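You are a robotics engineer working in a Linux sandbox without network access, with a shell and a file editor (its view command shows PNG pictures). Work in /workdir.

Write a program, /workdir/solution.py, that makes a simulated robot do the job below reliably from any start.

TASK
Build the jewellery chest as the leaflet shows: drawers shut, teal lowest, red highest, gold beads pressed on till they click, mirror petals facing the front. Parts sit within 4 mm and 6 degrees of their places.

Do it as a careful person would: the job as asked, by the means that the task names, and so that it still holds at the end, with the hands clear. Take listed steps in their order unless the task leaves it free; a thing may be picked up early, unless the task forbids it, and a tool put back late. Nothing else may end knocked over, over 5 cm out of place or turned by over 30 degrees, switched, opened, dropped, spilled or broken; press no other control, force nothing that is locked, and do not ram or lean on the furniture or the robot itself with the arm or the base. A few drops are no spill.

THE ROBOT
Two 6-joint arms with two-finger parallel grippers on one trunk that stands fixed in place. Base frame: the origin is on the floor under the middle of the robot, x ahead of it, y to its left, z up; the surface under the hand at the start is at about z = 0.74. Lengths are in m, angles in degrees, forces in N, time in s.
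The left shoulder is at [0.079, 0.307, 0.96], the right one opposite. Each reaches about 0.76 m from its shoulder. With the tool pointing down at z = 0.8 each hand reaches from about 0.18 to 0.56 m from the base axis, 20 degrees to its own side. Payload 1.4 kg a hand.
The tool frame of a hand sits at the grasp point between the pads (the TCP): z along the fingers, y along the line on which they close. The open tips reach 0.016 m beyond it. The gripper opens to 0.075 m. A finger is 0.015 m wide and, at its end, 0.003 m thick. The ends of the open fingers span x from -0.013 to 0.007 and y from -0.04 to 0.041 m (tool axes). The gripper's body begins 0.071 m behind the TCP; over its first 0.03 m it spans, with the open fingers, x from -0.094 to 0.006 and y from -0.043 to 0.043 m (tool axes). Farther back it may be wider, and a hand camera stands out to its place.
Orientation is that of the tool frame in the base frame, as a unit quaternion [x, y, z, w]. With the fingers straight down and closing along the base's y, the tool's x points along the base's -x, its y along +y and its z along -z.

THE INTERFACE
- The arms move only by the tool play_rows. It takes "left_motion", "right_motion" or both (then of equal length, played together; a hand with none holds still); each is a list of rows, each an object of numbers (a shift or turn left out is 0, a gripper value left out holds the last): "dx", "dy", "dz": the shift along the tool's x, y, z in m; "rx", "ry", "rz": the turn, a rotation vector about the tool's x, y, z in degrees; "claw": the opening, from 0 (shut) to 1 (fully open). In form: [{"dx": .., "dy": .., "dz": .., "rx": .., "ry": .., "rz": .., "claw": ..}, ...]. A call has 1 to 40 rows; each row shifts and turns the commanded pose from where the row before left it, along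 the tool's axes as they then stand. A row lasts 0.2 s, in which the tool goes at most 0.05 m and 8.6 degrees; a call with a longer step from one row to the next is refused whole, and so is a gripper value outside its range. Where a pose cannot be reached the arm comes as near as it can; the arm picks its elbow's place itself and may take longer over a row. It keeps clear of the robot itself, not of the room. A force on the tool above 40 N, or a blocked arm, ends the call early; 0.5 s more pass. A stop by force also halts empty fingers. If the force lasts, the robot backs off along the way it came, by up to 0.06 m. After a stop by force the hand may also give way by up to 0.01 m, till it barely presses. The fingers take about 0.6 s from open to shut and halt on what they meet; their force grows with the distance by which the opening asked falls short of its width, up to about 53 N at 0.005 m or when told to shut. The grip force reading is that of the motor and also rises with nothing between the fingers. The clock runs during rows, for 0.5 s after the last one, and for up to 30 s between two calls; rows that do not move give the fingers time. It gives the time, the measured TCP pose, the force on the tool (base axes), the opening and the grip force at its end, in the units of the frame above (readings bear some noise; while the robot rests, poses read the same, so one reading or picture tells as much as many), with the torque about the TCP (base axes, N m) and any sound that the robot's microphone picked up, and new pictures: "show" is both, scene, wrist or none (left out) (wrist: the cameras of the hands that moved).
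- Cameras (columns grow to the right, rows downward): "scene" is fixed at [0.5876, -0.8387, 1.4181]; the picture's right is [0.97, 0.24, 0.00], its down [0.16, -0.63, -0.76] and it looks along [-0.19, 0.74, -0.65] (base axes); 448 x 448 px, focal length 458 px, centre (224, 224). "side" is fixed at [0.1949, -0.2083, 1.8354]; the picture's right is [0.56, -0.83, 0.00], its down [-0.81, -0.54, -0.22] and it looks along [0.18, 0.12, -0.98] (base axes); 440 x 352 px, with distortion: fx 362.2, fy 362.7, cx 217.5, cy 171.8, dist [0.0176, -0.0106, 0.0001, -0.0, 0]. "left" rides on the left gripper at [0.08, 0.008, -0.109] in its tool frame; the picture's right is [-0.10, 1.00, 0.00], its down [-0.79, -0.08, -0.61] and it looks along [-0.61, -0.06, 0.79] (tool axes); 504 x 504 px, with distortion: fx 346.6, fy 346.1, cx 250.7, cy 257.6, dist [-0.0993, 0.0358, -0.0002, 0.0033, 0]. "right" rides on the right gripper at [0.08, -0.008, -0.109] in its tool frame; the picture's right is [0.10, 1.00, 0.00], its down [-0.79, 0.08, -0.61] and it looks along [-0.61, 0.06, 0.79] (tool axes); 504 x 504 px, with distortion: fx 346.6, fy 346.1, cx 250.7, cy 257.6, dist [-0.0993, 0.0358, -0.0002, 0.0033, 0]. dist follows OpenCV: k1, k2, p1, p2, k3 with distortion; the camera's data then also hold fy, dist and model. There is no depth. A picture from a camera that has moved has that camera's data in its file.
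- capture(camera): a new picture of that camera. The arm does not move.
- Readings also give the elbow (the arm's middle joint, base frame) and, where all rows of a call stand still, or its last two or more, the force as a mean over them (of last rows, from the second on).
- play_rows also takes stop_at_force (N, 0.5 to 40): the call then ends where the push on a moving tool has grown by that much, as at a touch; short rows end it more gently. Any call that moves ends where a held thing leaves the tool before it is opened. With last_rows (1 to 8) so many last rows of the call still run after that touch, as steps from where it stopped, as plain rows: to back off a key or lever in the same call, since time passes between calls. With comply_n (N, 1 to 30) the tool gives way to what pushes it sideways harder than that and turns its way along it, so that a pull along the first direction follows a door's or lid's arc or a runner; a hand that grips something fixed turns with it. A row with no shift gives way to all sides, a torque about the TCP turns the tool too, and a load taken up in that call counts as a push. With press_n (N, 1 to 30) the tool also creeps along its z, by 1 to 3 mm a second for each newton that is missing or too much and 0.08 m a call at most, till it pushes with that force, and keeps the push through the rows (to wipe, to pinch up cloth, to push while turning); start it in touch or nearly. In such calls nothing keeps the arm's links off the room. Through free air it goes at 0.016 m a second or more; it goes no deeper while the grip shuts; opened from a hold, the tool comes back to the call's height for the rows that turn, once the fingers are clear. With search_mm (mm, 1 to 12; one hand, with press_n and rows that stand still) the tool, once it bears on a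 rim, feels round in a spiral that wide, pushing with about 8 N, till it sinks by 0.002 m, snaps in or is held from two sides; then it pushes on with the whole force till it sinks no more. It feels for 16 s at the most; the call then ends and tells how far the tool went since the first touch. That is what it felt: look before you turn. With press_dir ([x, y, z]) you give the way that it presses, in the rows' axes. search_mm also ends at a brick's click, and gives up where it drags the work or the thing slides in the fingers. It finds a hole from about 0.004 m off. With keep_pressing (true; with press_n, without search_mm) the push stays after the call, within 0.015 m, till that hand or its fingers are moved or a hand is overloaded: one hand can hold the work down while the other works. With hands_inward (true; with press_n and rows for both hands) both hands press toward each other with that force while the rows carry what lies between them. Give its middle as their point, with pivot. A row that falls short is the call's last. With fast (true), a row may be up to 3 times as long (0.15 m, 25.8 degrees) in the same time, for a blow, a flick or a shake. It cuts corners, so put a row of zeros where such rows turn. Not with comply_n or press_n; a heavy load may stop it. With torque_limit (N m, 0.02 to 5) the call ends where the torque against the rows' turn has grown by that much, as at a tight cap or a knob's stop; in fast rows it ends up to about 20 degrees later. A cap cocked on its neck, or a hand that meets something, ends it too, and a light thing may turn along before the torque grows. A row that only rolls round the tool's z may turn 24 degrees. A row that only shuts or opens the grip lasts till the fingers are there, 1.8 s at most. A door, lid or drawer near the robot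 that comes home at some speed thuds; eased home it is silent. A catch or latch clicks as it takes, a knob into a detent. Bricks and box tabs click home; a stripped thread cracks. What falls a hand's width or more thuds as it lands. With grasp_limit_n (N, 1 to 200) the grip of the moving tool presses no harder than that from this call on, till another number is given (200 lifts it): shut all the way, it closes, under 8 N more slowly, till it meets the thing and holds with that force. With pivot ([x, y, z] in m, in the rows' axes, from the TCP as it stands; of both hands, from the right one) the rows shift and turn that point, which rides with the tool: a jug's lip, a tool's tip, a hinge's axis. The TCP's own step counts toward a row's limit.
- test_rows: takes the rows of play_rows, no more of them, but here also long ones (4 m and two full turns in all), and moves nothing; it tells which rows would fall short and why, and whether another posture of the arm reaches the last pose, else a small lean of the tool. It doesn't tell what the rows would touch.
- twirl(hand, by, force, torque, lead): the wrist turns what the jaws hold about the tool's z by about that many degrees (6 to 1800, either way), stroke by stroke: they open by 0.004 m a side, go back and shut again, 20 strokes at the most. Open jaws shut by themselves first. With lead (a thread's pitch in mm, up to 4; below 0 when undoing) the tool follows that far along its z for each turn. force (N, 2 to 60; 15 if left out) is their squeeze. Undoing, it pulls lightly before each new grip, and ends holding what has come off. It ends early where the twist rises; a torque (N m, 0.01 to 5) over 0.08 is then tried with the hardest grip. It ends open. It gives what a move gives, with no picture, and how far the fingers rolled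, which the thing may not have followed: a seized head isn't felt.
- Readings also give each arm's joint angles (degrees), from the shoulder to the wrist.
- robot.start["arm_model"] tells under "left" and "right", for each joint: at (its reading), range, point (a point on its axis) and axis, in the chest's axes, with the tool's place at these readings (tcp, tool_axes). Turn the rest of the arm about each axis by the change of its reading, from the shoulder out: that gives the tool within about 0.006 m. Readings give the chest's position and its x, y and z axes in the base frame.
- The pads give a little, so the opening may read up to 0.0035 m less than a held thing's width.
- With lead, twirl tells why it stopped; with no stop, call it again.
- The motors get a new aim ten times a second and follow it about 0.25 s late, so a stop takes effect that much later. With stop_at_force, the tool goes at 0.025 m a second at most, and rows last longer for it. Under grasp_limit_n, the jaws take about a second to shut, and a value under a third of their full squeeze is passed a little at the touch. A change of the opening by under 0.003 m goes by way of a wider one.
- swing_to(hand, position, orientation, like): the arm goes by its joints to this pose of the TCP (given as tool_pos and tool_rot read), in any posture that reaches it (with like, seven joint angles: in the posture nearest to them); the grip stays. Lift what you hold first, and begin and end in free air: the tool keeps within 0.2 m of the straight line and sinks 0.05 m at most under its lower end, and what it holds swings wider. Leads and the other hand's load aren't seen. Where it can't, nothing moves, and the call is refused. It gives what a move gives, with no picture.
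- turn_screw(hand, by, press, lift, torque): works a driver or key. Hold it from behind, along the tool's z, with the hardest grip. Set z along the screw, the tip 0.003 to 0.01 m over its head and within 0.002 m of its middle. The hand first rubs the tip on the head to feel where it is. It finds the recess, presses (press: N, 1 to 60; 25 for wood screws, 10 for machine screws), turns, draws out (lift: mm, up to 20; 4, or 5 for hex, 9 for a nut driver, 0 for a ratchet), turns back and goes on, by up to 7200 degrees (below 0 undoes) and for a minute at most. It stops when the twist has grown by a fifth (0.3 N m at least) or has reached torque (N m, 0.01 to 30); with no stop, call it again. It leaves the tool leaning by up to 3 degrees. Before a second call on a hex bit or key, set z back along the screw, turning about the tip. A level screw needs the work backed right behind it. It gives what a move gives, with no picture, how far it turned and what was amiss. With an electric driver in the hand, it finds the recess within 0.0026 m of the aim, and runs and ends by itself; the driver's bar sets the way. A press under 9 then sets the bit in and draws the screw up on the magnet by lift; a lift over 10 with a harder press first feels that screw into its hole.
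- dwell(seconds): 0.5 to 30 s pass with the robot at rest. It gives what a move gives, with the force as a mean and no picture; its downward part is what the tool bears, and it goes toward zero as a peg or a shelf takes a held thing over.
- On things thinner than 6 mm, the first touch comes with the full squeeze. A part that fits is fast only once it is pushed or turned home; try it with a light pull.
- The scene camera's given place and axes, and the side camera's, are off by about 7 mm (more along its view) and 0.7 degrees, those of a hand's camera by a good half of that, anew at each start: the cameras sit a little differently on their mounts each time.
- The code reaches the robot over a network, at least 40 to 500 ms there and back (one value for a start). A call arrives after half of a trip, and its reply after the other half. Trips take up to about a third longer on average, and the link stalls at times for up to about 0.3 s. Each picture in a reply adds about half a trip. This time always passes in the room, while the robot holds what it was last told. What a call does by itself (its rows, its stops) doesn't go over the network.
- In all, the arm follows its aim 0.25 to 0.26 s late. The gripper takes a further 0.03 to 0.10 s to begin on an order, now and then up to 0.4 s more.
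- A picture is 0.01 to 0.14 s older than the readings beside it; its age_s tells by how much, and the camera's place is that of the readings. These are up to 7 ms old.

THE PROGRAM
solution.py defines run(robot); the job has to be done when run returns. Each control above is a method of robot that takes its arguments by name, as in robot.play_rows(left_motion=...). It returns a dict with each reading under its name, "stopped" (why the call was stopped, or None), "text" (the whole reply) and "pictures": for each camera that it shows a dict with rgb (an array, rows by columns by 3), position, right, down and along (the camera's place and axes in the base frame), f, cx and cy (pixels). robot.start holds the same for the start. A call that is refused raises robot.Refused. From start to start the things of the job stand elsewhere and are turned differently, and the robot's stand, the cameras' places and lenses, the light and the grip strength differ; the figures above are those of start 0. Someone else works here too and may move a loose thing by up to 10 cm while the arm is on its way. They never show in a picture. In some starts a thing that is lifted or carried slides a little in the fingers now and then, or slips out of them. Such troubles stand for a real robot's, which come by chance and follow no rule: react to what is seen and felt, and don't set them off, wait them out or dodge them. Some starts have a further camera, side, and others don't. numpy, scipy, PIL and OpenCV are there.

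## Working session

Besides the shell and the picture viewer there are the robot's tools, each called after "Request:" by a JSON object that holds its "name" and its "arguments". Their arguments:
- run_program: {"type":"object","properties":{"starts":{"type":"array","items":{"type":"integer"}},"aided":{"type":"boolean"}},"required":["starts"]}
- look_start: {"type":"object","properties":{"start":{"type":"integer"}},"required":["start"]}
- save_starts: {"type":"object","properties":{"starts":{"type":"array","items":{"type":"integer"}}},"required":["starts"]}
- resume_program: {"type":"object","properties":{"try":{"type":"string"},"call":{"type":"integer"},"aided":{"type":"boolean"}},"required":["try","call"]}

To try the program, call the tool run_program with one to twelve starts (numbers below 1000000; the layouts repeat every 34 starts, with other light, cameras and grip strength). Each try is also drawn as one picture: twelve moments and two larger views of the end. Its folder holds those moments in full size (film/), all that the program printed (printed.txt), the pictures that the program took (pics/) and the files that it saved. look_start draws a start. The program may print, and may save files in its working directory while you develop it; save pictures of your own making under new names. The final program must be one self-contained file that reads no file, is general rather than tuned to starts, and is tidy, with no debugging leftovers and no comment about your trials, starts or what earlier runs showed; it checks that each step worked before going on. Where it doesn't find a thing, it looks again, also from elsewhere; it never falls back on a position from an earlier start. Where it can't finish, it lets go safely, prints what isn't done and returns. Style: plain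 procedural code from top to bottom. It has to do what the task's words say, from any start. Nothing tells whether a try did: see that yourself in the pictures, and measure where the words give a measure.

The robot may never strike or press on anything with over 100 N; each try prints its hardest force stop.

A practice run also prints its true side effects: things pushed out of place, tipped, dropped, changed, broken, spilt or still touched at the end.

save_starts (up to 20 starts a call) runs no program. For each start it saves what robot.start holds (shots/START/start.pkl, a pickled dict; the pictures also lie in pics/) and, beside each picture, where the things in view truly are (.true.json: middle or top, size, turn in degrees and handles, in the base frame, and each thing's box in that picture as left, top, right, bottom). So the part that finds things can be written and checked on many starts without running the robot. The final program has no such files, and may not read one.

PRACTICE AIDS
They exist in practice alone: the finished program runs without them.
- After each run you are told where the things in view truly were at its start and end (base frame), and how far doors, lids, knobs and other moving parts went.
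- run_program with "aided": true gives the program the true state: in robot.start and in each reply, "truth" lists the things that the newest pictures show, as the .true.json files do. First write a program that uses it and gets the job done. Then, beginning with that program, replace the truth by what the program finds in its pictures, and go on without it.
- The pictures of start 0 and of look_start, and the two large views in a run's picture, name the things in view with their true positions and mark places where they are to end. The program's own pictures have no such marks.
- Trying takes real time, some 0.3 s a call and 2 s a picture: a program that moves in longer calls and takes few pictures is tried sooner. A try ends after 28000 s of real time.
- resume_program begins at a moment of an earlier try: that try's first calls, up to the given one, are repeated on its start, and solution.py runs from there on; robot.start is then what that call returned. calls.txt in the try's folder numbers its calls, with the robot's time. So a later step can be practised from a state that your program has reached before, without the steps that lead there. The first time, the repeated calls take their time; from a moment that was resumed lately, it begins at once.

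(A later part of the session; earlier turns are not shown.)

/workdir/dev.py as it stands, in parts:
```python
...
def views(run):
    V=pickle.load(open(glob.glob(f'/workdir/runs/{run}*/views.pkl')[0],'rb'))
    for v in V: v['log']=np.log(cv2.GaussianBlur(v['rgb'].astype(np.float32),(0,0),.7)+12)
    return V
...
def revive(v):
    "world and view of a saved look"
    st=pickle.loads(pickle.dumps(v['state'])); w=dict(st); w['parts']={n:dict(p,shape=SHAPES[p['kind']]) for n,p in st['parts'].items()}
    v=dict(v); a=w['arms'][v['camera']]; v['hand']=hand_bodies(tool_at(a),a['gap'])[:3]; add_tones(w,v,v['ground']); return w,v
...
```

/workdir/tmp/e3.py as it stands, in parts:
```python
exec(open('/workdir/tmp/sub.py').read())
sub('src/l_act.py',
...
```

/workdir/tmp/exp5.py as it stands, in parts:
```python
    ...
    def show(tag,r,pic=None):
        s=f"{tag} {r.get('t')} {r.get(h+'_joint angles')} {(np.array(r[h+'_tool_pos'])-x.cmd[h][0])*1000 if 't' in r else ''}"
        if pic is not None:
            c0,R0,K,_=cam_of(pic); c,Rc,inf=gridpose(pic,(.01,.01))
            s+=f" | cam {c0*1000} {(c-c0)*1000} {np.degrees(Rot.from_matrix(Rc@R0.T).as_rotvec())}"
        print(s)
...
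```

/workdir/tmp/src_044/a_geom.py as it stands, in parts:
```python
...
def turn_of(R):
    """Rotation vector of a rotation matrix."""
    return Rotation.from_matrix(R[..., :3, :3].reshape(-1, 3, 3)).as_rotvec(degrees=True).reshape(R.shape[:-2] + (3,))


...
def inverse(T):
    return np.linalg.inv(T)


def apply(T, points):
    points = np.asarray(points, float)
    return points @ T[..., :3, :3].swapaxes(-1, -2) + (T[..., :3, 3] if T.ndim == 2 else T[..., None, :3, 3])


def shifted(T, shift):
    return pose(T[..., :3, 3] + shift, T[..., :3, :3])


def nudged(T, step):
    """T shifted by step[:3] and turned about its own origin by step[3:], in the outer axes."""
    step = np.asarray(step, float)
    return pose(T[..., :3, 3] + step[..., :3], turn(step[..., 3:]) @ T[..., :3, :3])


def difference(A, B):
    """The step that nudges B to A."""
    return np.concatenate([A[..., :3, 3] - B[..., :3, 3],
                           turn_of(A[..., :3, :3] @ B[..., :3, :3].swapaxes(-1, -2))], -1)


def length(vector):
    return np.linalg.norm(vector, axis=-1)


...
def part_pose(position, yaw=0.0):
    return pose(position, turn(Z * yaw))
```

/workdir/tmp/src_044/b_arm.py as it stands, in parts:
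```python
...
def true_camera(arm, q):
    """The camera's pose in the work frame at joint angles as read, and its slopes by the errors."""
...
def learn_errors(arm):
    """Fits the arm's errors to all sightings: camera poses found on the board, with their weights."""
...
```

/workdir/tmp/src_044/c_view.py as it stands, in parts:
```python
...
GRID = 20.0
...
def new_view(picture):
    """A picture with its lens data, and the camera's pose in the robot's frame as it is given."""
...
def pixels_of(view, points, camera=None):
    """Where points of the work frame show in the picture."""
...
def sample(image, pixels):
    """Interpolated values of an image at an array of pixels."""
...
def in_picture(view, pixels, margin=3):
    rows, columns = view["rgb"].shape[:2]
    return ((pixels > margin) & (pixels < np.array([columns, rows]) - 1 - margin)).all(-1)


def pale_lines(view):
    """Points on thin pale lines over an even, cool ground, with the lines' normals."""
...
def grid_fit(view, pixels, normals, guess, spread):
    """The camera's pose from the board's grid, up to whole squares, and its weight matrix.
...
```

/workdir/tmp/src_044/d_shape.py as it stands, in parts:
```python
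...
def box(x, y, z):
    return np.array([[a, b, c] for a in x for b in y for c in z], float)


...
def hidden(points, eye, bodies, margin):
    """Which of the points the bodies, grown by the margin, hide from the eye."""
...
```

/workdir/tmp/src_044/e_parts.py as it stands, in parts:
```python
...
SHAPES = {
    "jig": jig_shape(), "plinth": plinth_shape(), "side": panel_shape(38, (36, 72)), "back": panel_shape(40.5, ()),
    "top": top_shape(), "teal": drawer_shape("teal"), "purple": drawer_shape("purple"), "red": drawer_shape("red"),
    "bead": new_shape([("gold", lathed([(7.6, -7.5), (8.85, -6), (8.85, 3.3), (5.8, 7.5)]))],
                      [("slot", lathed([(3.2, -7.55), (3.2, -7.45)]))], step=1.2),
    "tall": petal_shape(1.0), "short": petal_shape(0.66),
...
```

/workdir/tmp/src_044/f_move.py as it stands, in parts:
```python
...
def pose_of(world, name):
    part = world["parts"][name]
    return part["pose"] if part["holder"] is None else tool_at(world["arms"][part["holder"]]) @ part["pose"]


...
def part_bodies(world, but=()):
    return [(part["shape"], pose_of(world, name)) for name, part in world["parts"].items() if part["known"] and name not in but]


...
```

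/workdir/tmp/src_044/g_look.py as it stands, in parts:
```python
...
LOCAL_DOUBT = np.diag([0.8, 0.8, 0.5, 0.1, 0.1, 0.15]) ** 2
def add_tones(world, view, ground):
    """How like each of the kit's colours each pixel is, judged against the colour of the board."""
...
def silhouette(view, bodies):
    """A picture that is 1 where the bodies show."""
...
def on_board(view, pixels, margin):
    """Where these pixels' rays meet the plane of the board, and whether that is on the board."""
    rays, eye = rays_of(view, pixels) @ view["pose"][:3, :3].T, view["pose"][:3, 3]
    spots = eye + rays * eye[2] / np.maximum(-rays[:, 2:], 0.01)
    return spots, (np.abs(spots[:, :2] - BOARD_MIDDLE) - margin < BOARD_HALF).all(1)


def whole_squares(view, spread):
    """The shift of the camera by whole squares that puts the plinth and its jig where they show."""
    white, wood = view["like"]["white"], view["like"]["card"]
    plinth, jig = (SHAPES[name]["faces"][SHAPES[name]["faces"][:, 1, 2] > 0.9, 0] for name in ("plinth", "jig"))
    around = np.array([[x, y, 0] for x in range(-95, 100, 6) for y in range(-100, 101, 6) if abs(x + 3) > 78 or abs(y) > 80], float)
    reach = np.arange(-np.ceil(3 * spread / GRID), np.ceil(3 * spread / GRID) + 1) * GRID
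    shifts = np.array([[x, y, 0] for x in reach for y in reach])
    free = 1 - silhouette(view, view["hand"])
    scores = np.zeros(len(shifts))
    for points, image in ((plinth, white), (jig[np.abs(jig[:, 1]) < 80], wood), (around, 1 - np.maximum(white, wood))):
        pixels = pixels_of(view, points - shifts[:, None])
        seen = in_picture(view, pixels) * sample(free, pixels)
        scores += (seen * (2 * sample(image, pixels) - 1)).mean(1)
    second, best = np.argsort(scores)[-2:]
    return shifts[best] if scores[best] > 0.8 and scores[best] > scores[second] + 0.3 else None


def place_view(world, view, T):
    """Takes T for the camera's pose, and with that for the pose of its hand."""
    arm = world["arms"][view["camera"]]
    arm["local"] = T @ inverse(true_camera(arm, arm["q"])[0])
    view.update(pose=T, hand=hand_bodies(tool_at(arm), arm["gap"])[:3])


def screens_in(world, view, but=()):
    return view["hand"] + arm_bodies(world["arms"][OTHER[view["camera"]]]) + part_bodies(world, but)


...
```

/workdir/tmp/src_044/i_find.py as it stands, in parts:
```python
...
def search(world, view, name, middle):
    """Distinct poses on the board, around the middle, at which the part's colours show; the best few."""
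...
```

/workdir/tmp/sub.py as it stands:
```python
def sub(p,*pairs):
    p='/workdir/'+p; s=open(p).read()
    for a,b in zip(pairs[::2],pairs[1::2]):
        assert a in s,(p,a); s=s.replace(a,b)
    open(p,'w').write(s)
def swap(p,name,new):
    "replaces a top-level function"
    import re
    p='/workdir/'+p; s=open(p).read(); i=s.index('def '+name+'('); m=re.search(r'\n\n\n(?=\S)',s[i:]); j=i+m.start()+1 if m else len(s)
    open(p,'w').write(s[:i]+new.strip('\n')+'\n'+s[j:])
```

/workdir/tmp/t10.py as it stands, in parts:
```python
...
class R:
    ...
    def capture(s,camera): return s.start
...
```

View /workdir/tmp/b1.png

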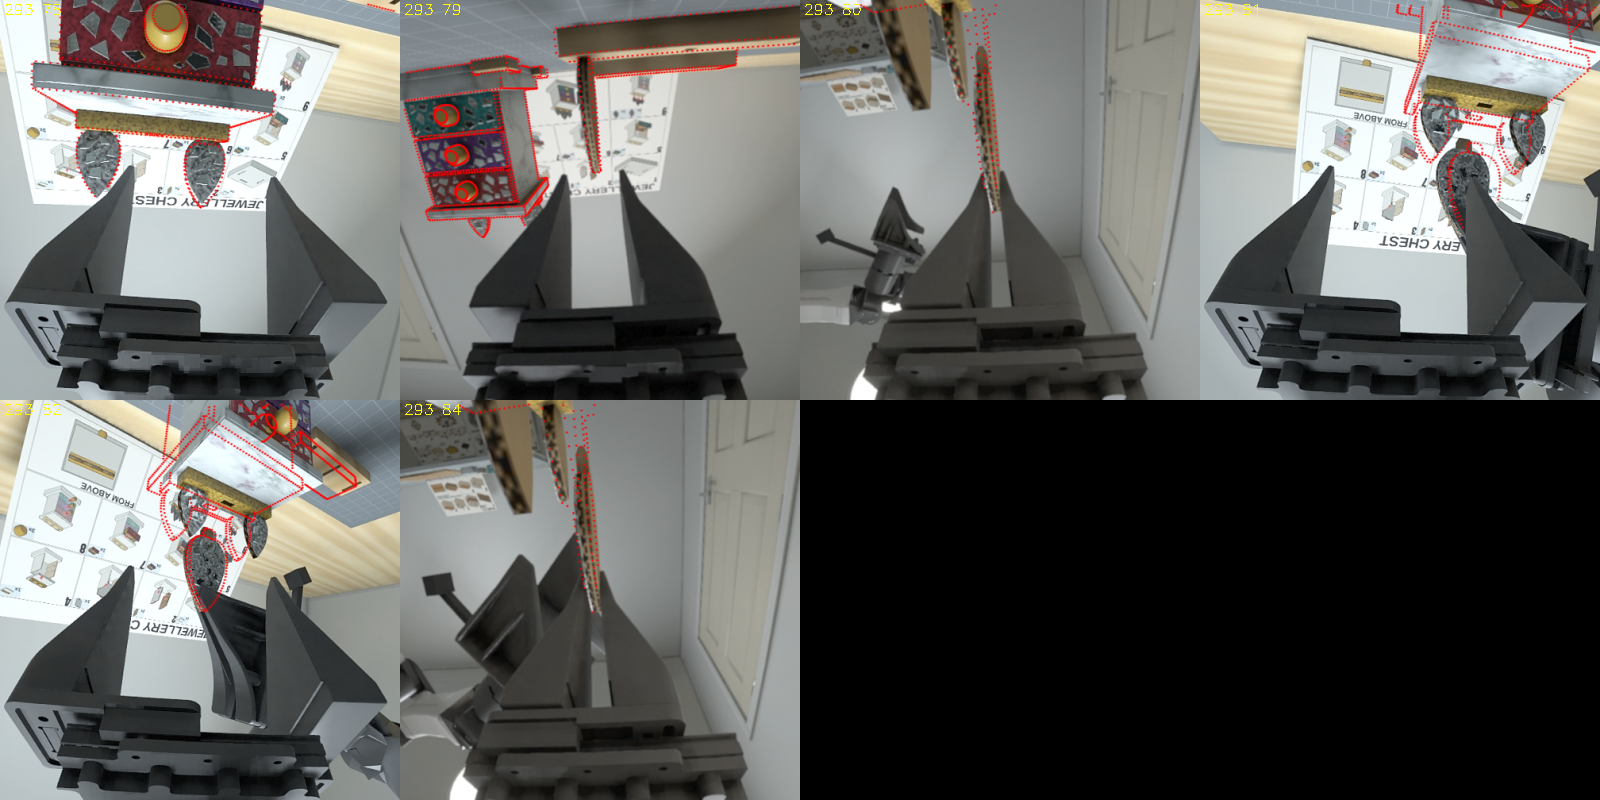

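```bash
cd /workdir && cat > tmp/t91.py <<'E'
import glob,re,numpy as np
M=[];A=[]
for f in sorted(glob.glob('runs/04[0-4]*/log.txt')):
    L=open(f).read().split('\n'); inaim=False
    for i,l in enumerate(L):
        m=re.search(r'look#(\d+) (.) (UNPLACED)? ?\[(.*)\]',l)
        if m and int(m[1])>5:
            v=np.array(m[4].split(),float); M.append((np.hypot(v[0],v[1]),f[5:17],int(m[1]),m[3],v))
        if '> take_aim' in l: inaim=True; n=0
        elif inaim and 'look#' in l:
            n+=1; m=re.search(r'fit \d+ (\w+) \[(.*)\] ([\d.]+)',L[i+1])
            if m and n>1: A.append((float(m[3]),f[5:17],l.split()[1],m[1],m[2]))
        elif inaim and '>' in l: inaim=False
d=np.array([m[0] for m in M]); print(len(d),np.percentile(d,[50,90,99,99.7]))
for m in sorted(M,key=lambda m:-m[0])[:40]:
    if '293' not in m[1]: print(round(m[0],1),*m[1:])
d=np.array([m[0] for m in A]); print(len(d),np.percentile(d,[1,3,10,50]))
for a in sorted(A)[:16]: print(*a)
E
python tmp/t91.py
```

```text
2054 [ 1.41421356  2.84253408 11.32781285 16.16475322]
21.6 043_start243 76 None [ 21.   -4.9 -12.1   1.7   0.5   2.4]
20.5 043_start249 77 UNPLACED [-20.5   0.1  -0.2   0.    0.1   0. ]
17.5 043_start270 36 None [ -0.5 -17.5  -2.7  -0.4  -0.2  -0.2]
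17.1 044_start305 91 None [-15.5  -7.2  -9.   -1.   -1.    0.4]
16.5 043_start249 71 None [11.7 11.6 -7.1 -0.3 -0.6 -1. ]
16.3 043_start266 22 None [ -0.7 -16.3  -4.3  -0.9   0.    0.1]
16.0 044_start303 77 None [ 9.9 12.6 -9.6  0.1 -1.  -1.2]
13.4 043_start257 89 None [ 7.3 11.2 -6.4 -0.1 -0.6 -1.1]
13.2 040_start228 126 None [-12.3   4.9   3.8  -0.6  -0.6  -0.8]
11.6 044_start303 75 None [ 7.2  9.1 -6.3  0.3 -0.5 -0.9]
9.8 043_start243 80 None [-7.4 -6.4 -1.1  0.1 -0.7 -0.4]
8.6 043_start270 80 None [-3.5 -7.9 -1.1  0.7 -0.4  0.9]
8.6 044_start294 99 None [ 8.6 -0.2 -9.6  0.8 -0.4  1.1]
8.1 042_start212 72 None [ 7.8 -2.2  2.7  0.4  0.4 -0.6]
441 [0.268 0.412 0.67  0.84 ]
0.0 040_start228 look#90 red 0 0 0 0 0 0
0.23 043_start266 look#70 red 6.7 -0.6 0.7 0 0.1 0.1
0.24 044_start293 look#110 top -3.1 0.5 -0.6 0 -0.1 1.1
0.25 044_start293 look#83 top 0.9 1.1 0.7 0 -0.1 0.1
0.26 040_start228 look#86 red 30.1 1 -0.6 -0.2 0.5 0.2
0.28 044_start293 look#96 top -0.1 2 -1.9 -0.1 0 0
0.29 043_start249 look#75 red -20.6 0 0 0 0 1.3
0.3 040_start228 look#87 red 29.5 1.1 -0.5 -0.2 0.4 0.3
0.31 043_start266 look#72 red 1.5 0 0.2 0 0 -0.9
0.31 044_start293 look#97 top 0.2 2.2 -2 0 0 0.1
0.32 043_start266 look#71 red 2.2 0 0.1 0 0 0.3
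0.36 044_start293 look#82 top -0.3 6.3 1.2 0 -0.1 -0.1
0.4 044_start293 look#81 top -0.8 1 -0.2 -0.1 0 0.5
0.41 040_start228 look#91 red 15.9 0.5 0 0 0.1 -0.2
0.42 040_start228 look#88 red 29.6 0.6 1 0.3 -0.7 -0.1
0.47 043_start252 look#60 red 0.5 0.7 -0.7 -0.1 0 -0.2
```

```bash
cd /workdir && cat tmp/sub.py; grep -n "def hidden" -A18 src/d_shape.py; grep -n "def part_pose" -A3 src/*.py; grep -n '"miss"' src/*.py build.py mk.py; cat build.py mk.py
```

```text
def sub(p,*pairs):
    p='/workdir/'+p; s=open(p).read()
    for a,b in zip(pairs[::2],pairs[1::2]):
        assert a in s,(p,a); s=s.replace(a,b)
    open(p,'w').write(s)
def swap(p,name,new):
    "replaces a top-level function"
    import re
    p='/workdir/'+p; s=open(p).read(); i=s.index('def '+name+'('); m=re.search(r'\n\n\n(?=\S)',s[i:]); j=i+m.start()+1 if m else len(s)
    open(p,'w').write(s[:i]+new.strip('\n')+'\n'+s[j:])
93:def hidden(points, eye, bodies, margin):
94-    """Which of the points the bodies, grown by the margin, hide from the eye."""
95-    blocked, rays = np.zeros(len(points), bool), unit(points - eye)
96-    for shape, T in bodies:
97-        middle, radius = apply(T, (shape["low"] + shape["high"]) / 2) - eye, length(shape["high"] - shape["low"]) / 2
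98-        near = np.nonzero(~blocked & (length(cross(rays, middle)) < radius + 5))[0]
99-        normals, offsets = shape["planes"][..., :3], shape["planes"][..., 3] - margin
100-        here = np.tensordot(apply(inverse(T), points[near]), normals, (1, 2)) + offsets
101-        there = normals @ apply(inverse(T), eye) + offsets
102-        share = here / np.where(here == there, 1e-9, here - there)
103-        enter = np.where(here > 0, np.where(there < 0, share, 2), 0).max(2)
104-        leave = np.where((here <= 0) & (there > 0), share, 1).min(2)
105-        blocked[near] = (enter < leave).any(1)
106-    return blocked
src/a_geom.py:85:def part_pose(position, yaw=0.0):
src/a_geom.py-86-    return pose(position, turn(Z * yaw))
src/g_look.py:98:        view["miss"] = miss = difference(seen, camera)
import sys,glob
src=''.join(open(f).read() for f in sorted(glob.glob('/workdir/src/*.py')))
for f in sys.argv[1:]: src+='\n\n'+open(f).read()
compile(src,'solution.py','exec')
open('/workdir/solution.py','w').write(src)
print(len(src.split('\n')),'lines')
"""mk.py [--from RUN job] [--stop job] [extra files]: builds a dev solution; prints the call to resume from"""
import sys,glob,pickle,base64,zlib
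a=sys.argv[1:]; tail=''
src=''.join(open(f).read() for f in sorted(glob.glob('/workdir/src/*.py')))+'\n\n'+open('/workdir/tmp/devlog.py').read()
while a:
    if a[0]=='--from':
        d=glob.glob(f'/workdir/runs/{a[1]}*')[0]; C=pickle.load(open(d+'/check.pkl','rb')); n=[k for k in C if k.startswith(a[2])][0]; t,state=C[n]
        tail+='RESUME=%r\n'%base64.b64encode(zlib.compress(pickle.dumps((n,state))))
        calls=[l.split() for l in open(d+'/calls.txt') if l.strip()]
        print(d,t,[c for c in calls if abs(float(c[1])-t)<0.06]); a=a[3:]
    elif a[0]=='--stop': tail+='STOP=[k for k in leaflet() if k.startswith(%r)][0]\n'%a[1]; a=a[2:]
    else: src+='\n\n'+open(a[0]).read(); a=a[1:]
src+='\n'+tail; compile(src,'solution.py','exec'); open('/workdir/solution.py','w').write(src)
```

```bash
cd /workdir && cat > tmp/e1.py <<'E'
exec(open('/workdir/tmp/sub.py').read())
swap('src/g_look.py','whole_squares','''
def whole_squares(world, view, spread):
    """The shift of the camera by whole squares that puts the chest's marble and its jig where they show."""
    white, wood = view["like"]["white"], view["like"]["card"]
    standing = {name: (part["shape"], pose_of(world, name)) for name, part in world["parts"].items() if part["sure"]}
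    tops = {name: apply(T, shape["faces"][(shape["faces"][:, 1, 2] > 0.9) & (shape["face colours"] != "gold"), 0])
            for name, (shape, T) in standing.items()}
    marble = np.vstack([tops[name] for name in ("plinth", "top") if name in tops])
    around = np.array([[x, y, 0] for x in range(-95, 100, 6) for y in range(-100, 101, 6) if abs(x + 3) > 78 or abs(y) > 80], float)
    reach = np.arange(-np.ceil(3 * spread / GRID), np.ceil(3 * spread / GRID) + 1) * GRID
    shifts = np.array([[x, y, 0] for x in reach for y in reach])
    free = 1 - silhouette(view, view["hand"])
    scores = np.zeros(len(shifts))
    for points, image in ((marble, white), (tops["jig"], wood), (around, 1 - np.maximum(white, wood))):
        points = points[(np.abs(points[:, 1]) < 105) & ~hidden(points + Z, view["pose"][:3, 3], standing.values(), 0)]
        pixels = pixels_of(view, points - shifts[:, None])
        seen = in_picture(view, pixels) * sample(free, pixels)
        scores += (seen * (2 * sample(image, pixels) - 1)).sum(1) / max(len(points), 1)
    second, best = np.argsort(scores)[-2:]
    return shifts[best] if scores[best] > 0.8 and scores[best] > scores[second] + 0.3 else None
''')
swap('src/g_look.py','look','''
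def take_picture(world, hand):
    arm = world["arms"][hand]
    view = new_view(world["robot"].capture(camera=hand)["pictures"][hand])
    camera, A = true_camera(arm, arm["q"])
    view.update(camera=hand, placed=False, doubt=A @ arm["doubt"] @ A.T + LOCAL_DOUBT)
    place_view(world, view, arm["local"] @ camera)
    return view


def pose_on_board(world, view, spread):
    """The camera's pose by the board's grid, with its weight matrix, or None.  The view's own pose is off by about the spread."""
    pixels, normals = pale_lines(view)
    spots, keep = on_board(view, pixels, 2 * spread[:2])
    keep[keep] = ~hidden(spots[keep], view["pose"][:3, 3], screens_in(world, view) if spread[:2].max() < 10 else view["hand"], 1.0)
    pixels, normals = pixels[keep], normals[keep]
    found = grid_fit(view, pixels, normals, view["pose"], (max(2, spread[2]), max(0.4, spread[3:].max())))
    add_tones(world, view, np.median(sample(view["log"], pixels + 3.5 * normals), 0) if found else None)
    if found and spread[:2].max() > 4:
        hand = [(shape, found[0] @ inverse(view["pose"]) @ T) for shape, T in view["hand"]]
        shift = whole_squares(world, dict(view, pose=found[0], hand=hand), spread[:2].max())
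        return None if shift is None else (shifted(found[0], shift), found[1])
    return found


def look(world, hand):
    """A picture from this hand, placed by the board's grid; what that shows corrects the arm's model."""
    arm, view = world["arms"][hand], take_picture(world, hand)
    found = pose_on_board(world, view, np.sqrt(np.diag(view["doubt"])))
    if found:
        camera, seen, weight = true_camera(arm, arm["q"])[0], found[0], found[1] / 4 + 1e-6 * np.eye(6)
        miss = difference(seen, camera)
        if miss @ np.linalg.solve(np.linalg.inv(weight) + view["doubt"], miss) < 120:
            arm["sightings"].append((arm["q"], seen, np.linalg.inv(np.linalg.inv(weight) + LOCAL_DOUBT)))
            learn_errors(arm)
            view.update(placed=True, doubt=np.linalg.inv(weight + np.linalg.inv(view["doubt"])))
            place_view(world, view, nudged(camera, view["doubt"] @ weight @ miss))
    return view
''')
s=open('/workdir/src/j_survey.py').read()
open('/workdir/src/j_survey.py','w').write(s+'''

def follow_board(world, hand):
    """Looks whether the board has been moved, and if so takes the work frame along.  Tells whether it has."""
    goal = viewpoint(world, hand, box((-90, -58, 0), (-85, 85), (10,)), steep=55, distance=300)
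    if goal is None or not travel(world, hand, goal, claw=75):
        return False
    view = take_picture(world, hand)
    found = pose_on_board(world, view, np.array([35, 35, 2, 0.4, 0.4, 2.5]))
    moved = found[0] @ inverse(view["pose"]) if found else np.eye(4)
    if length(moved[:2, 3]) < 7:
        return False
    chest = [name for name, part in world["parts"].items() if not part["holder"] and length(part["pose"][:2, 3]) < 60]
    sights, bodies = [(view, screens_in(world, view, chest))], part_bodies(world, set(world["parts"]) - set(chest))
    before, after = (fit_bodies(sights, [(shape, back @ T) for shape, T in bodies], view["doubt"])[1] for back in (np.eye(4), inverse(moved)))
    if after < max(before + 0.1, 0.5):
        return False
    moved = part_pose(moved[:3, 3] * (1, 1, 0), turn_of(moved)[2])
    for arm in world["arms"].values():
        arm.update(board=arm["board"] @ inverse(moved), local=np.eye(4),
                   sightings=[(q, moved @ seen, weight) for q, seen, weight in arm["sightings"]])
    return True
''')
E
python tmp/e1.py
cat > tmp/t92.py <<'E'
exec(open('/workdir/dev.py').read())
import time
def viewpoint(*a,**k): return 0
def travel(*a,**k): return True
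_f=fit_bodies; SUP=[]
def fit_bodies(*a):
    r=_f(*a); SUP.append(round(r[1],2)); return r
_p=pose_on_board; MV=[]
def pose_on_board(w,v,s):
    r=_p(w,v,s); MV.append(None if not r else np.r_[(r[0]@inverse(v['pose']))[:3,3],turn_of(r[0]@inverse(v['pose']))].round(1)); return r
rng=np.random.default_rng(0)
for run in sys.argv[1:]:
    V=views(run)
    for k,v0 in enumerate(V):
        e=v0['pose'][:3,3]
        if k>5 and length(e)>215 and e[2]/length(e)>0.6 and in_picture(v0,pixels_of(v0,box((-70,0),(-70,70),(10,)))).all() and (-e)@v0['pose'][:3,2]>0:
          for off in (np.zeros(6),rng.normal(size=6)*(25,25,0,0,0,2)):
            w,v=revive(v0); a=w['arms'][v['camera']]
            for b in w['arms'].values(): b['board']=b['board']@nudged(np.eye(4),off); b['local']=np.eye(4)
            v['doubt']=LOCAL_DOUBT*2
            place_view(w,v,true_camera(a,a['q'])[0]); take_picture=lambda *a:v; SUP.clear(); t=time.time()
            r=follow_board(w,v['camera']); print(run[-3:],k,e.round(),off[[0,1,5]].round(1),'->',MV[-1],SUP,r,'%.1fs'%(time.time()-t))
E
OMP_NUM_THREADS=1 python tmp/t92.py 044_start293 044_start292 043_start266 2>&1 | tail -70
```

```text
293 9 [-225.  253.  258.] [0. 0. 0.] -> [-0.3  0.1 -0.   0.  -0.  -0. ] [] False 0.2s
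293 9 [-225.  253.  258.] [ 3.1 -3.3  0.7] -> [ 2.9 -3.2 -0.   0.  -0.   0.7] [] False 0.1s
293 23 [-136.  209.  328.] [0. 0. 0.] -> [ 0.4  0.5  0.7 -0.3 -0.  -0. ] [] False 0.1s
293 23 [-136.  209.  328.] [32.6 23.7  0.1] -> [33.  24.1  0.6 -0.3 -0.   0.1] [np.float64(0.07), np.float64(0.82)] True 0.4s
293 24 [-107.  249.  248.] [0. 0. 0.] -> [ 0.4  1.1  0.3 -0.   0.1  0. ] [] False 0.1s
293 24 [-107.  249.  248.] [-58.1  -5.5  -0.6] -> [-57.8  -4.4   0.4  -0.    0.   -0.6] [np.float64(0.13), np.float64(0.8)] True 0.4s
293 43 [-46. 284. 262.] [0. 0. 0.] -> [1.4 1.5 0.5 0.1 0.1 0.1] [] False 0.1s
293 43 [-46. 284. 262.] [10.3 26.1  0.7] -> [11.6 27.6  0.5  0.1  0.1  0.8] [np.float64(0.24), np.float64(0.82)] True 0.6s
293 44 [-46. 283. 262.] [0. 0. 0.] -> [1.2 0.8 0.6 0.1 0.  0.1] [] False 0.1s
293 44 [-46. 283. 262.] [22.6  2.4  0.4] -> [23.8  3.2  0.6  0.1  0.   0.5] [np.float64(0.19), np.float64(0.77)] True 0.9s
293 46 [-89. 226. 202.] [0. 0. 0.] -> [ 1.2  0.8  0.6 -0.1 -0.1  0.1] [] False 0.1s
293 46 [-89. 226. 202.] [-25.2  -5.2   0.7] -> [-24.   -4.4   0.6  -0.   -0.1   0.8] [np.float64(0.13), np.float64(0.68)] True 1.0s
293 54 [-98. 175. 242.] [0. 0. 0.] -> [ 1.1  0.7  0.6  0.  -0.   0.1] [] False 0.1s
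293 54 [-98. 175. 242.] [-16.3  -3.2   3. ] -> [-15.2  -2.6   0.6   0.   -0.    3.1] [np.float64(0.24), np.float64(0.74)] True 1.1s
293 57 [-41. 259. 269.] [0. 0. 0.] -> [0.9 0.6 0.5 0.  0.1 0.1] [] False 0.1s
293 57 [-41. 259. 269.] [33.6 19.5  3.9] -> [34.6 20.2  0.4  0.   0.1  4. ] [np.float64(0.14), np.float64(0.74)] True 0.6s
293 58 [-40. 258. 269.] [0. 0. 0.] -> [ 1.2  0.7  0.5  0.1 -0.   0.1] [] False 0.1s
293 58 [-40. 258. 269.] [45.  32.9  1.3] -> [46.2 33.7  0.5  0.1 -0.   1.4] [np.float64(0.07), np.float64(0.65)] True 1.5s
293 61 [-33. 252. 236.] [0. 0. 0.] -> [0.5 0.3 0.6 0.  0.1 0.1] [] False 0.1s
293 61 [-33. 252. 236.] [-32.2   9.9  -1.3] -> [-31.7  10.2   0.7   0.    0.1  -1.2] [np.float64(0.18), np.float64(0.75)] True 1.0s
293 108 [-247.  171.  323.] [0. 0. 0.] -> [14.1 -8.5 -0.  -0.  -0.1 -0.8] [np.float64(0.25), np.float64(0.74)] True 1.2s
293 108 [-247.  171.  323.] [-10.9 -29.2  -0.5] -> [  2.8 -37.6  -0.   -0.   -0.1  -1.3] [np.float64(0.21), np.float64(0.74)] True 1.7s
293 118 [ -15. -239.  192.] [0. 0. 0.] -> [16.2 -9.   0.5 -0.   0.  -0.8] [np.float64(0.19), np.float64(0.77)] True 1.9s
293 118 [ -15. -239.  192.] [39.6 33.   1.4] -> [56.2 23.5  0.4 -0.   0.   0.6] [np.float64(0.11), np.float64(0.77)] True 1.5s
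293 123 [-101.  225.  231.] [0. 0. 0.] -> [14.5 -7.5 -0.5  0.1  0.  -0.7] [np.float64(0.26), np.float64(0.75)] True 0.9s
293 123 [-101.  225.  231.] [ 25.1 -15.4   1.9] -> [ 39.4 -23.3  -0.5   0.1   0.    1.2] [np.float64(0.16), np.float64(0.75)] True 1.1s
293 125 [-244.  -88.  250.] [0. 0. 0.] -> [14.8 -8.4 -0.2 -0.2  0.  -0.8] [np.float64(0.28), np.float64(0.76)] True 1.2s
293 125 [-244.  -88.  250.] [ 1.2 50.1 -2.2] -> [16.7 41.7 -0.4 -0.2 -0.  -3. ] [np.float64(0.29), np.float64(0.77)] True 1.4s
292 23 [-226. -150.  309.] [0. 0. 0.] -> [-0.7 -0.5  0.2 -0.  -0.  -0. ] [] False 0.1s
292 23 [-226. -150.  309.] [-31.9  15.8   3.4] -> [-32.6  15.3   0.1  -0.   -0.    3.4] [np.float64(0.16), np.float64(0.84)] True 0.6s
292 24 [-101. -151.  323.] [0. 0. 0.] -> [ 1.6 -0.7  0.9  0.1 -0.2  0. ] [] False 0.1s
292 24 [-101. -151.  323.] [-7.2 39.4  2.1] -> [-5.6 38.6  1.   0.1 -0.2  2.1] [np.float64(0.2), np.float64(0.81)] True 0.7s
292 30 [-217.  260.  374.] [0. 0. 0.] -> None [] False 0.1s
292 30 [-217.  260.  374.] [  4.  -14.6   2. ] -> None [] False 0.1s
292 31 [-81. 214. 378.] [0. 0. 0.] -> [ 0.8  1.   1.2 -0.1  0.1  0.1] [] False 0.1s
292 31 [-81. 214. 378.] [ -4.1 -26.9   1.2] -> [ -3.2 -25.9   1.3  -0.1   0.1   1.3] [np.float64(0.18), np.float64(0.76)] True 0.8s
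292 39 [ -54. -238.  202.] [0. 0. 0.] -> [ 0.6 -1.   0.2 -0.   0.1 -0.1] [] False 0.1s
292 39 [ -54. -238.  202.] [-56.3   9.7   0.4] -> [-55.6   8.8   0.2  -0.    0.1   0.3] [np.float64(0.24), np.float64(0.77)] True 0.8s
292 40 [ -53. -237.  202.] [0. 0. 0.] -> [ 0.4 -0.9  0.1 -0.1  0.  -0.1] [] False 0.1s
292 40 [ -53. -237.  202.] [ 17.4 -19.    2.3] -> [ 17.7 -19.9   0.1  -0.1   0.    2.2] [np.float64(0.14), np.float64(0.72)] True 1.0s
292 46 [ -56. -197.  305.] [0. 0. 0.] -> [-0.4  1.2  0.7 -0.1  0.   0.3] [] False 0.1s
292 46 [ -56. -197.  305.] [19.7 21.1 -1.5] -> [19.2 22.4  0.7 -0.1  0.  -1.3] [np.float64(0.22), np.float64(0.81)] True 1.2s
292 50 [-205.  -34.  253.] [0. 0. 0.] -> None [] False 0.1s
292 50 [-205.  -34.  253.] [-35.6   6.5   0.5] -> [-36.2   8.4   0.4  -0.1  -0.1   0.8] [np.float64(0.32), np.float64(0.64)] True 0.9s
292 56 [-64. 231. 215.] [0. 0. 0.] -> [ 0.3 -0.1  0.4 -0.   0.1 -0.1] [] False 0.1s
292 56 [-64. 231. 215.] [ 9.  33.1  2.3] -> [ 9.3 33.   0.3 -0.   0.1  2.2] [np.float64(0.23), np.float64(0.76)] True 1.0s
292 65 [-96. 196. 257.] [0. 0. 0.] -> [ 1.2  1.2  0.4  0.1 -0.   0.2] [] False 0.1s
292 65 [-96. 196. 257.] [-59.1  30.7   0.8] -> [-58.   31.7   0.4   0.   -0.    0.9] [np.float64(0.21), np.float64(0.76)] True 1.0s
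292 73 [-223.  196.  379.] [0. 0. 0.] -> [ 0.4  0.1  0.2 -0.  -0.1 -0. ] [] False 0.1s
292 73 [-223.  196.  379.] [ 8.  -9.   2.2] -> [ 8.3 -8.9  0.2 -0.  -0.1  2.2] [np.float64(0.34), np.float64(0.78)] True 1.0s
266 23 [-208.  -39.  408.] [0. 0. 0.] -> [-0.8 -0.2  0.3 -0.  -0.1  0.1] [] False 0.1s
266 23 [-208.  -39.  408.] [-7.2  2.1 -3. ] -> [-8.1  1.9  0.3 -0.  -0.1 -2.9] [np.float64(0.45), np.float64(0.86)] True 0.4s
266 24 [-107.   -0.  405.] [0. 0. 0.] -> [ 0.1 -0.1  1.   0.   0.1 -0. ] [] False 0.1s
266 24 [-107.   -0.  405.] [ 7.5 -2.7 -0.6] -> [ 7.6 -2.7  1.   0.   0.1 -0.6] [np.float64(0.28), np.float64(0.78)] True 0.5s
266 32 [-182.  228.  360.] [0. 0. 0.] -> [-0.3  0.2  0.3 -0.   0.1 -0. ] [] False 0.1s
266 32 [-182.  228.  360.] [-13.3  -5.9  -3. ] -> [-13.6  -5.7   0.3  -0.    0.1  -3. ] [np.float64(0.26), np.float64(0.77)] True 0.7s
266 33 [-159.  261.  296.] [0. 0. 0.] -> [-0.2 -0.  -0.6 -0.2  0.1 -0. ] [] False 0.1s
266 33 [-159.  261.  296.] [41.2 22.9  0.7] -> [41.  22.9 -0.6 -0.2  0.   0.7] [np.float64(0.18), np.float64(0.8)] True 0.4s
266 43 [-126.  200.  192.] [0. 0. 0.] -> [-0.4 -1.4  0.4  0.  -0.1 -0.1] [] False 0.1s
266 43 [-126.  200.  192.] [15.3 -3.8 -0.5] -> [14.9 -5.3  0.4  0.  -0.1 -0.6] [np.float64(0.3), np.float64(0.75)] True 0.9s
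266 64 [ -43. -263.  207.] [0. 0. 0.] -> [ 0.6 -1.   0.2  0.   0.2 -0.1] [] False 0.1s
266 64 [ -43. -263.  207.] [ -5.1 -26.1   1. ] -> [ -4.6 -27.    0.2   0.1   0.2   0.9] [np.float64(0.24), np.float64(0.74)] True 1.3s
266 87 [-297.  -76.  293.] [0. 0. 0.] -> [-0.6 -0.2  0.2  0.  -0.1 -0. ] [] False 0.1s
266 87 [-297.  -76.  293.] [-11.9  34.7  -2.6] -> [-12.5  34.6   0.2   0.   -0.1  -2.6] [np.float64(0.18), np.float64(0.84)] True 1.4s
266 88 [-169.  -74.  287.] [0. 0. 0.] -> None [] False 0.1s
266 88 [-169.  -74.  287.] [27.2 -1.3 -1.2] -> [28.8 -1.9  1.1  0.1 -0.3 -1.3] [np.float64(0.26), np.float64(0.87)] True 1.3s
266 89 [-220.  355.  396.] [0. 0. 0.] -> [-0.2 -0.3  0.6  0.  -0.1  0. ] [] False 0.1s
266 89 [-220.  355.  396.] [-11.8  14.7   1.5] -> None [] False 0.1s
```

```bash
cd /workdir && cat > tmp/e2.py <<'E'
exec(open('/workdir/tmp/sub.py').read())
swap('src/j_survey.py','follow_board','''
def follow_board(world, hand):
    """Looks whether the board has been moved, and if so takes the work frame along.  Tells whether it has."""
    goal, fixed = viewpoint(world, hand, box((-90, -58, 0), (-85, 85), (10,)), steep=55, distance=300), ("jig", "plinth")
    if goal is None or not travel(world, hand, goal, claw=75):
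        return False
    view = take_picture(world, hand)
    found = pose_on_board(world, view, np.array([35, 35, 2, 0.4, 0.4, 2.5]))
    moved = found[0] @ inverse(view["pose"]) if found else np.eye(4)
    bodies = [(SHAPES[name], inverse(moved)) for name in fixed]
    if length(moved[:2, 3]) < 6 or fit_bodies([(view, screens_in(world, view, fixed))], bodies, view["doubt"])[1] < 0.55:
        return False
    moved = part_pose(moved[:3, 3] * (1, 1, 0), turn_of(moved)[2])
    for arm in world["arms"].values():
        arm.update(board=arm["board"] @ inverse(moved), local=np.eye(4),
                   sightings=[(q, moved @ seen, weight) for q, seen, weight in arm["sightings"]])
    return True
''')
sub('src/j_survey.py','''    moved = found[0] @ inverse(view["pose"]) if found else np.eye(4)
    bodies = [(SHAPES[name], inverse(moved)) for name in fixed]
    if length(moved[:2, 3]) < 6 or fit_bodies([(view, screens_in(world, view, fixed))], bodies, view["doubt"])[1] < 0.55:
        return False
''','''    moved = found[0] @ inverse(view["pose"]) if found else np.eye(4)
    if length(moved[:2, 3]) < 6:
        return False
    sight = dict(view, pose=found[0]), [(shape, moved @ T) for shape, T in view["hand"]] + part_bodies(world, fixed)
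    if fit_bodies([sight], [(SHAPES[name], np.eye(4)) for name in fixed], view["doubt"])[1] < 0.55:
        return False
''')
E
python tmp/e2.py; OMP_NUM_THREADS=1 python tmp/t92.py 044_start293 044_start292 043_start266 043_start243 044_start305 2>&1 | grep -o "\[np.*\|None.*" | cut -c1-28 | sort | uniq -c
cat > tmp/t93.py <<'E'
exec(open('/workdir/dev.py').read())
rng=np.random.default_rng(0); bad=n=0
for d in sorted(glob.glob('runs/04[234]*')):
    V=views(d[5:])
    for k in (0,3):
      for _ in range(3):
        w,v=revive(V[k]); T=v['pose']; a=w['arms'][v['camera']]
        off=rng.normal(size=6)*(40,70,3,0,0,1); a['board']=a['board']@nudged(np.eye(4),off); place_view(w,v,true_camera(a,a['q'])[0])
        r=pose_on_board(w,v,np.array([80,100,12,3,3,3.])); n+=1
        if r is None or length(difference(r[0],T)[:3])>3: bad+=1; print(d,k,off.round(),r and difference(r[0],T))
print(bad,n)
E
OMP_NUM_THREADS=1 python tmp/t93.py
```

```text
     10 None [] False 0.1s
      2 [np.float64(0.6)] True 0.1s
      2 [np.float64(0.62)] True 0.2s
      1 [np.float64(0.63)] True 0.1s
      1 [np.float64(0.63)] True 0.2s
      2 [np.float64(0.64)] True 0.1s
      2 [np.float64(0.64)] True 0.2s
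      1 [np.float64(0.65)] True 0.2s
      1 [np.float64(0.67)] True 0.1s
      1 [np.float64(0.68)] True 0.1s
      1 [np.float64(0.69)] True 0.1s
      2 [np.float64(0.7)] True 0.1s
      1 [np.float64(0.71)] True 0.1s
      1 [np.float64(0.71)] True 0.2s
      1 [np.float64(0.72)] True 0.2s
      1 [np.float64(0.73)] True 0.1s
      1 [np.float64(0.74)] True 0.1s
      1 [np.float64(0.74)] True 0.2s
      2 [np.float64(0.75)] True 0.2s
      2 [np.float64(0.76)] True 0.1s
      4 [np.float64(0.77)] True 0.1s
      3 [np.float64(0.77)] True 0.2s
      1 [np.float64(0.78)] True 0.1s
      1 [np.float64(0.78)] True 0.2s
      2 [np.float64(0.79)] True 0.1s
      1 [np.float64(0.79)] True 0.2s
      1 [np.float64(0.8)] True 0.2s
      1 [np.float64(0.81)] True 0.2s
      2 [np.float64(0.82)] True 0.2s
      2 [np.float64(0.83)] True 0.2s
      1 [np.float64(0.84)] True 0.2s
      1 [np.float64(0.87)] True 0.2s
      1 [np.float64(0.88)] True 0.1s
0 144
```

```bash
cd /workdir && W=150 ./lg 044_start298 "===== first bead" 75
```

```text
636 ===== first bead
636 plan first bead 0.9s [('right', -4, 0, 12, 0.5, 0.0, -0.9, 17)] 
636 > pick first bead
 646 look#50 r  [-0.6 1.9 -0.3 -0.1 -0.1 0.3]
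 646 fit 50 bead [-0.7 0.7 0.2 0 0 0] 1.00
  661 claw right 0.00 -> 16.80
663 > put first bead T[-49 0 38.5 -127.3 0 127.3]
 680 > take_aim first bead T[-49 0 38.5 -127.3 0 127.3]
  680 look#51 r  [-1.5 1.1 0.1 0.1 0.1 0.2]
  680 fit 51 teal [0.7 -0.8 0 0 0.1 0.1] 0.81
  680 fit 51 peg [0 -0.1 0.5 0 0 0] 0.70
  685 look#52 l  [0.3 0.6 0.7 0.1 0 0.2]
  685 fit 52 teal [1 -0.8 0.2 0 0.2 0.3] 0.90
  685 fit 51 bead [-0.1 0 1.4 0 0 0] 0.79
  685 fit 52 bead [-3.2 -0.3 -0.2 0 0 0] 0.92
 685 > peck first bead T[-49 0 38.5 -127.3 0 127.3] 2
  697 stroke r from [-7 0.3 -0.3] tip [7.9 -0.1 0.1] F [-2.9, -1.0, 2.0]
  697 pecked [-1.6 -0.1 0.1 0 -0.1 0.1]
 697 > snap_on first bead [1 0 0]
  697 shove 5.00
  698   push [0.5 -0.1 -0.2 -0.6 0.4 0.2] lead [5.5 -0.2 -2.7 0.1 0.1 0.1] F [-7.7, -3.0, 5.0]
  699   push [0.8 -0.4 -0.7 -1.2 0.7 0.3] lead [9.1 0.1 -2.2 1 -0.3 -0.1] F [-7.8, -1.5, 7.4]
 699 < snap_on False 
 705 > take_aim first bead T[-49 0 38.5 -127.3 0 127.3]
  705 look#53 r  [-1.4 0.9 -0.2 0 0 0.3]
  705 fit 53 teal [-5.4 -1.8 0.2 0.4 0 -0.1] 0.88
  705 fit 53 peg [0 -1 0.5 0 0 0] 0.72
  709 look#54 l  [0.1 -1 0.6 0 0.1 -0.3]
  709 fit 54 teal [-6.4 -0.6 0.1 0 0.1 2.6] 0.78
  709 fit 53 bead [0 0.1 -0.3 0 0 0] 0.83
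  709 fit 54 bead [1.3 -0.4 0.5 0 0 0] 0.97
 709 > peck first bead T[-49 0 38.5 -127.3 0 127.3] 3
  716 stroke r from [-6.7 0.1 -0.6] tip [9.4 1.3 0.7] F [0.6, 0.0, 0.4]
  716 pecked [-0.1 1.3 0.6 -0.2 -0.1 -0.1]
 716 > snap_on first bead [1 0 0]
  716 shove 5.00
  716   push [5.8 1 -0.5 -0.1 0.1 -0.1] lead [0.2 -1.3 -2.4 -0.4 0.5 0.4] F [-1.4, -1.8, 1.6]
  716 shove 5.00
  717   push [0.7 0 -0.4 -0.9 0.4 0.4] lead [5.3 -0.3 -2.5 0.4 0.2 -0.1] F [-7.9, -2.7, 5.8]
  718   push [1.1 -0.1 -0.5 -1.2 0.6 0.5] lead [9 -0.3 -2.3 1 -0.2 -0.3] F [-9.6, -1.9, 5.9]
 718 < snap_on False 
 725 > take_aim first bead T[-49 0 38.5 -127.3 0 127.3]
  725 look#55 r  [-1.1 0.7 0 0 0.1 0.3]
  725 fit 55 teal [-5.8 -1.7 0.2 0.3 0 0.1] 0.90
  725 fit 55 peg [0 -0.7 0.4 0 0 0] 0.78
  729 look#56 l  [-0.3 -0.9 0.6 0.1 0.1 -0.1]
  729 fit 56 teal [-6.7 -0.6 0.2 0 0.1 2] 0.87
  729 fit 55 bead [0 0 -0.1 0 0 0] 0.75
  729 fit 56 bead [0 -0.2 0.2 0 0 0] 1.00
 729 > peck first bead T[-49 0 38.5 -127.3 0 127.3] 4
  735 stroke r from [-6.2 -0.1 0.6] tip [7.9 -0.3 -1.6] F [-1.5, -1.0, 1.4]
  735 pecked [-1.6 -0.4 -1.6 -0.2 0.3 0.2]
 735 > snap_on first bead [1 0 0]
  735 shove 5.00
  736   push [1.4 0.2 -1.7 -0.1 0.2 0.2] lead [4.5 -0.4 -1.2 -0.4 0.4 0.1] F [-2.3, -0.5, 0.6]
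  737   push [2.2 0.2 -3.8 -0.7 0.8 0.8] lead [8.6 -0.7 1.6 0.2 -0.4 -0.5] F [-4.4, 1.2, 2.1]
  738   push [2 0.3 -4.2 -0.8 1.1 0.7] lead [9.5 -0.9 3.4 0.6 -1 -0.8] F [-4.1, 0.3, 1.2]
 738 < snap_on False 
 741 > set_down first bead
   768 claw right 30.80 -> 30.60
770 < put False cpu 10.3
770 > find first bead
 776 look#57 r  [-0.1 -0.5 -0.9 0.1 -0.1 -0.1]
 776 fit 57 bead [-0.7 0.7 -0.5 0 0 0.2] 0.80
 776 fit 57 bead [0.8 -0.3 0 0 0 0.1] 0.83
 776 fit 57 bead [1.5 -0.3 -1.2 0 0 1.4] 0.83
 776 fit 57 bead [-0.9 -0.4 0 0 0 1.1] 0.73
 776 fit 57 bead [0.4 -0.4 -2 0 0 -2.6] 0.76
 776 fit 57 bead [-0.5 -0.3 0 0 0 -6.4] 0.58
 776 fit 57 bead [0.7 -0.3 -1.8 0 0 -6.2] 0.60
 776 fit 57 bead [-0.4 -0.6 0 0 0 -11.5] 0.59
 776 fit 57 bead [0.4 -0.5 -1.3 0 0 -12.2] 0.60
 776 fit 57 bead [-1.2 -0.9 0 0 0 21.9] 0.67
 776 fit 57 bead [-2 -1.3 1 0 0 26.3] 0.70
 776 fit 57 bead [-1.3 -1.3 0 0 0 -3] 0.70
```

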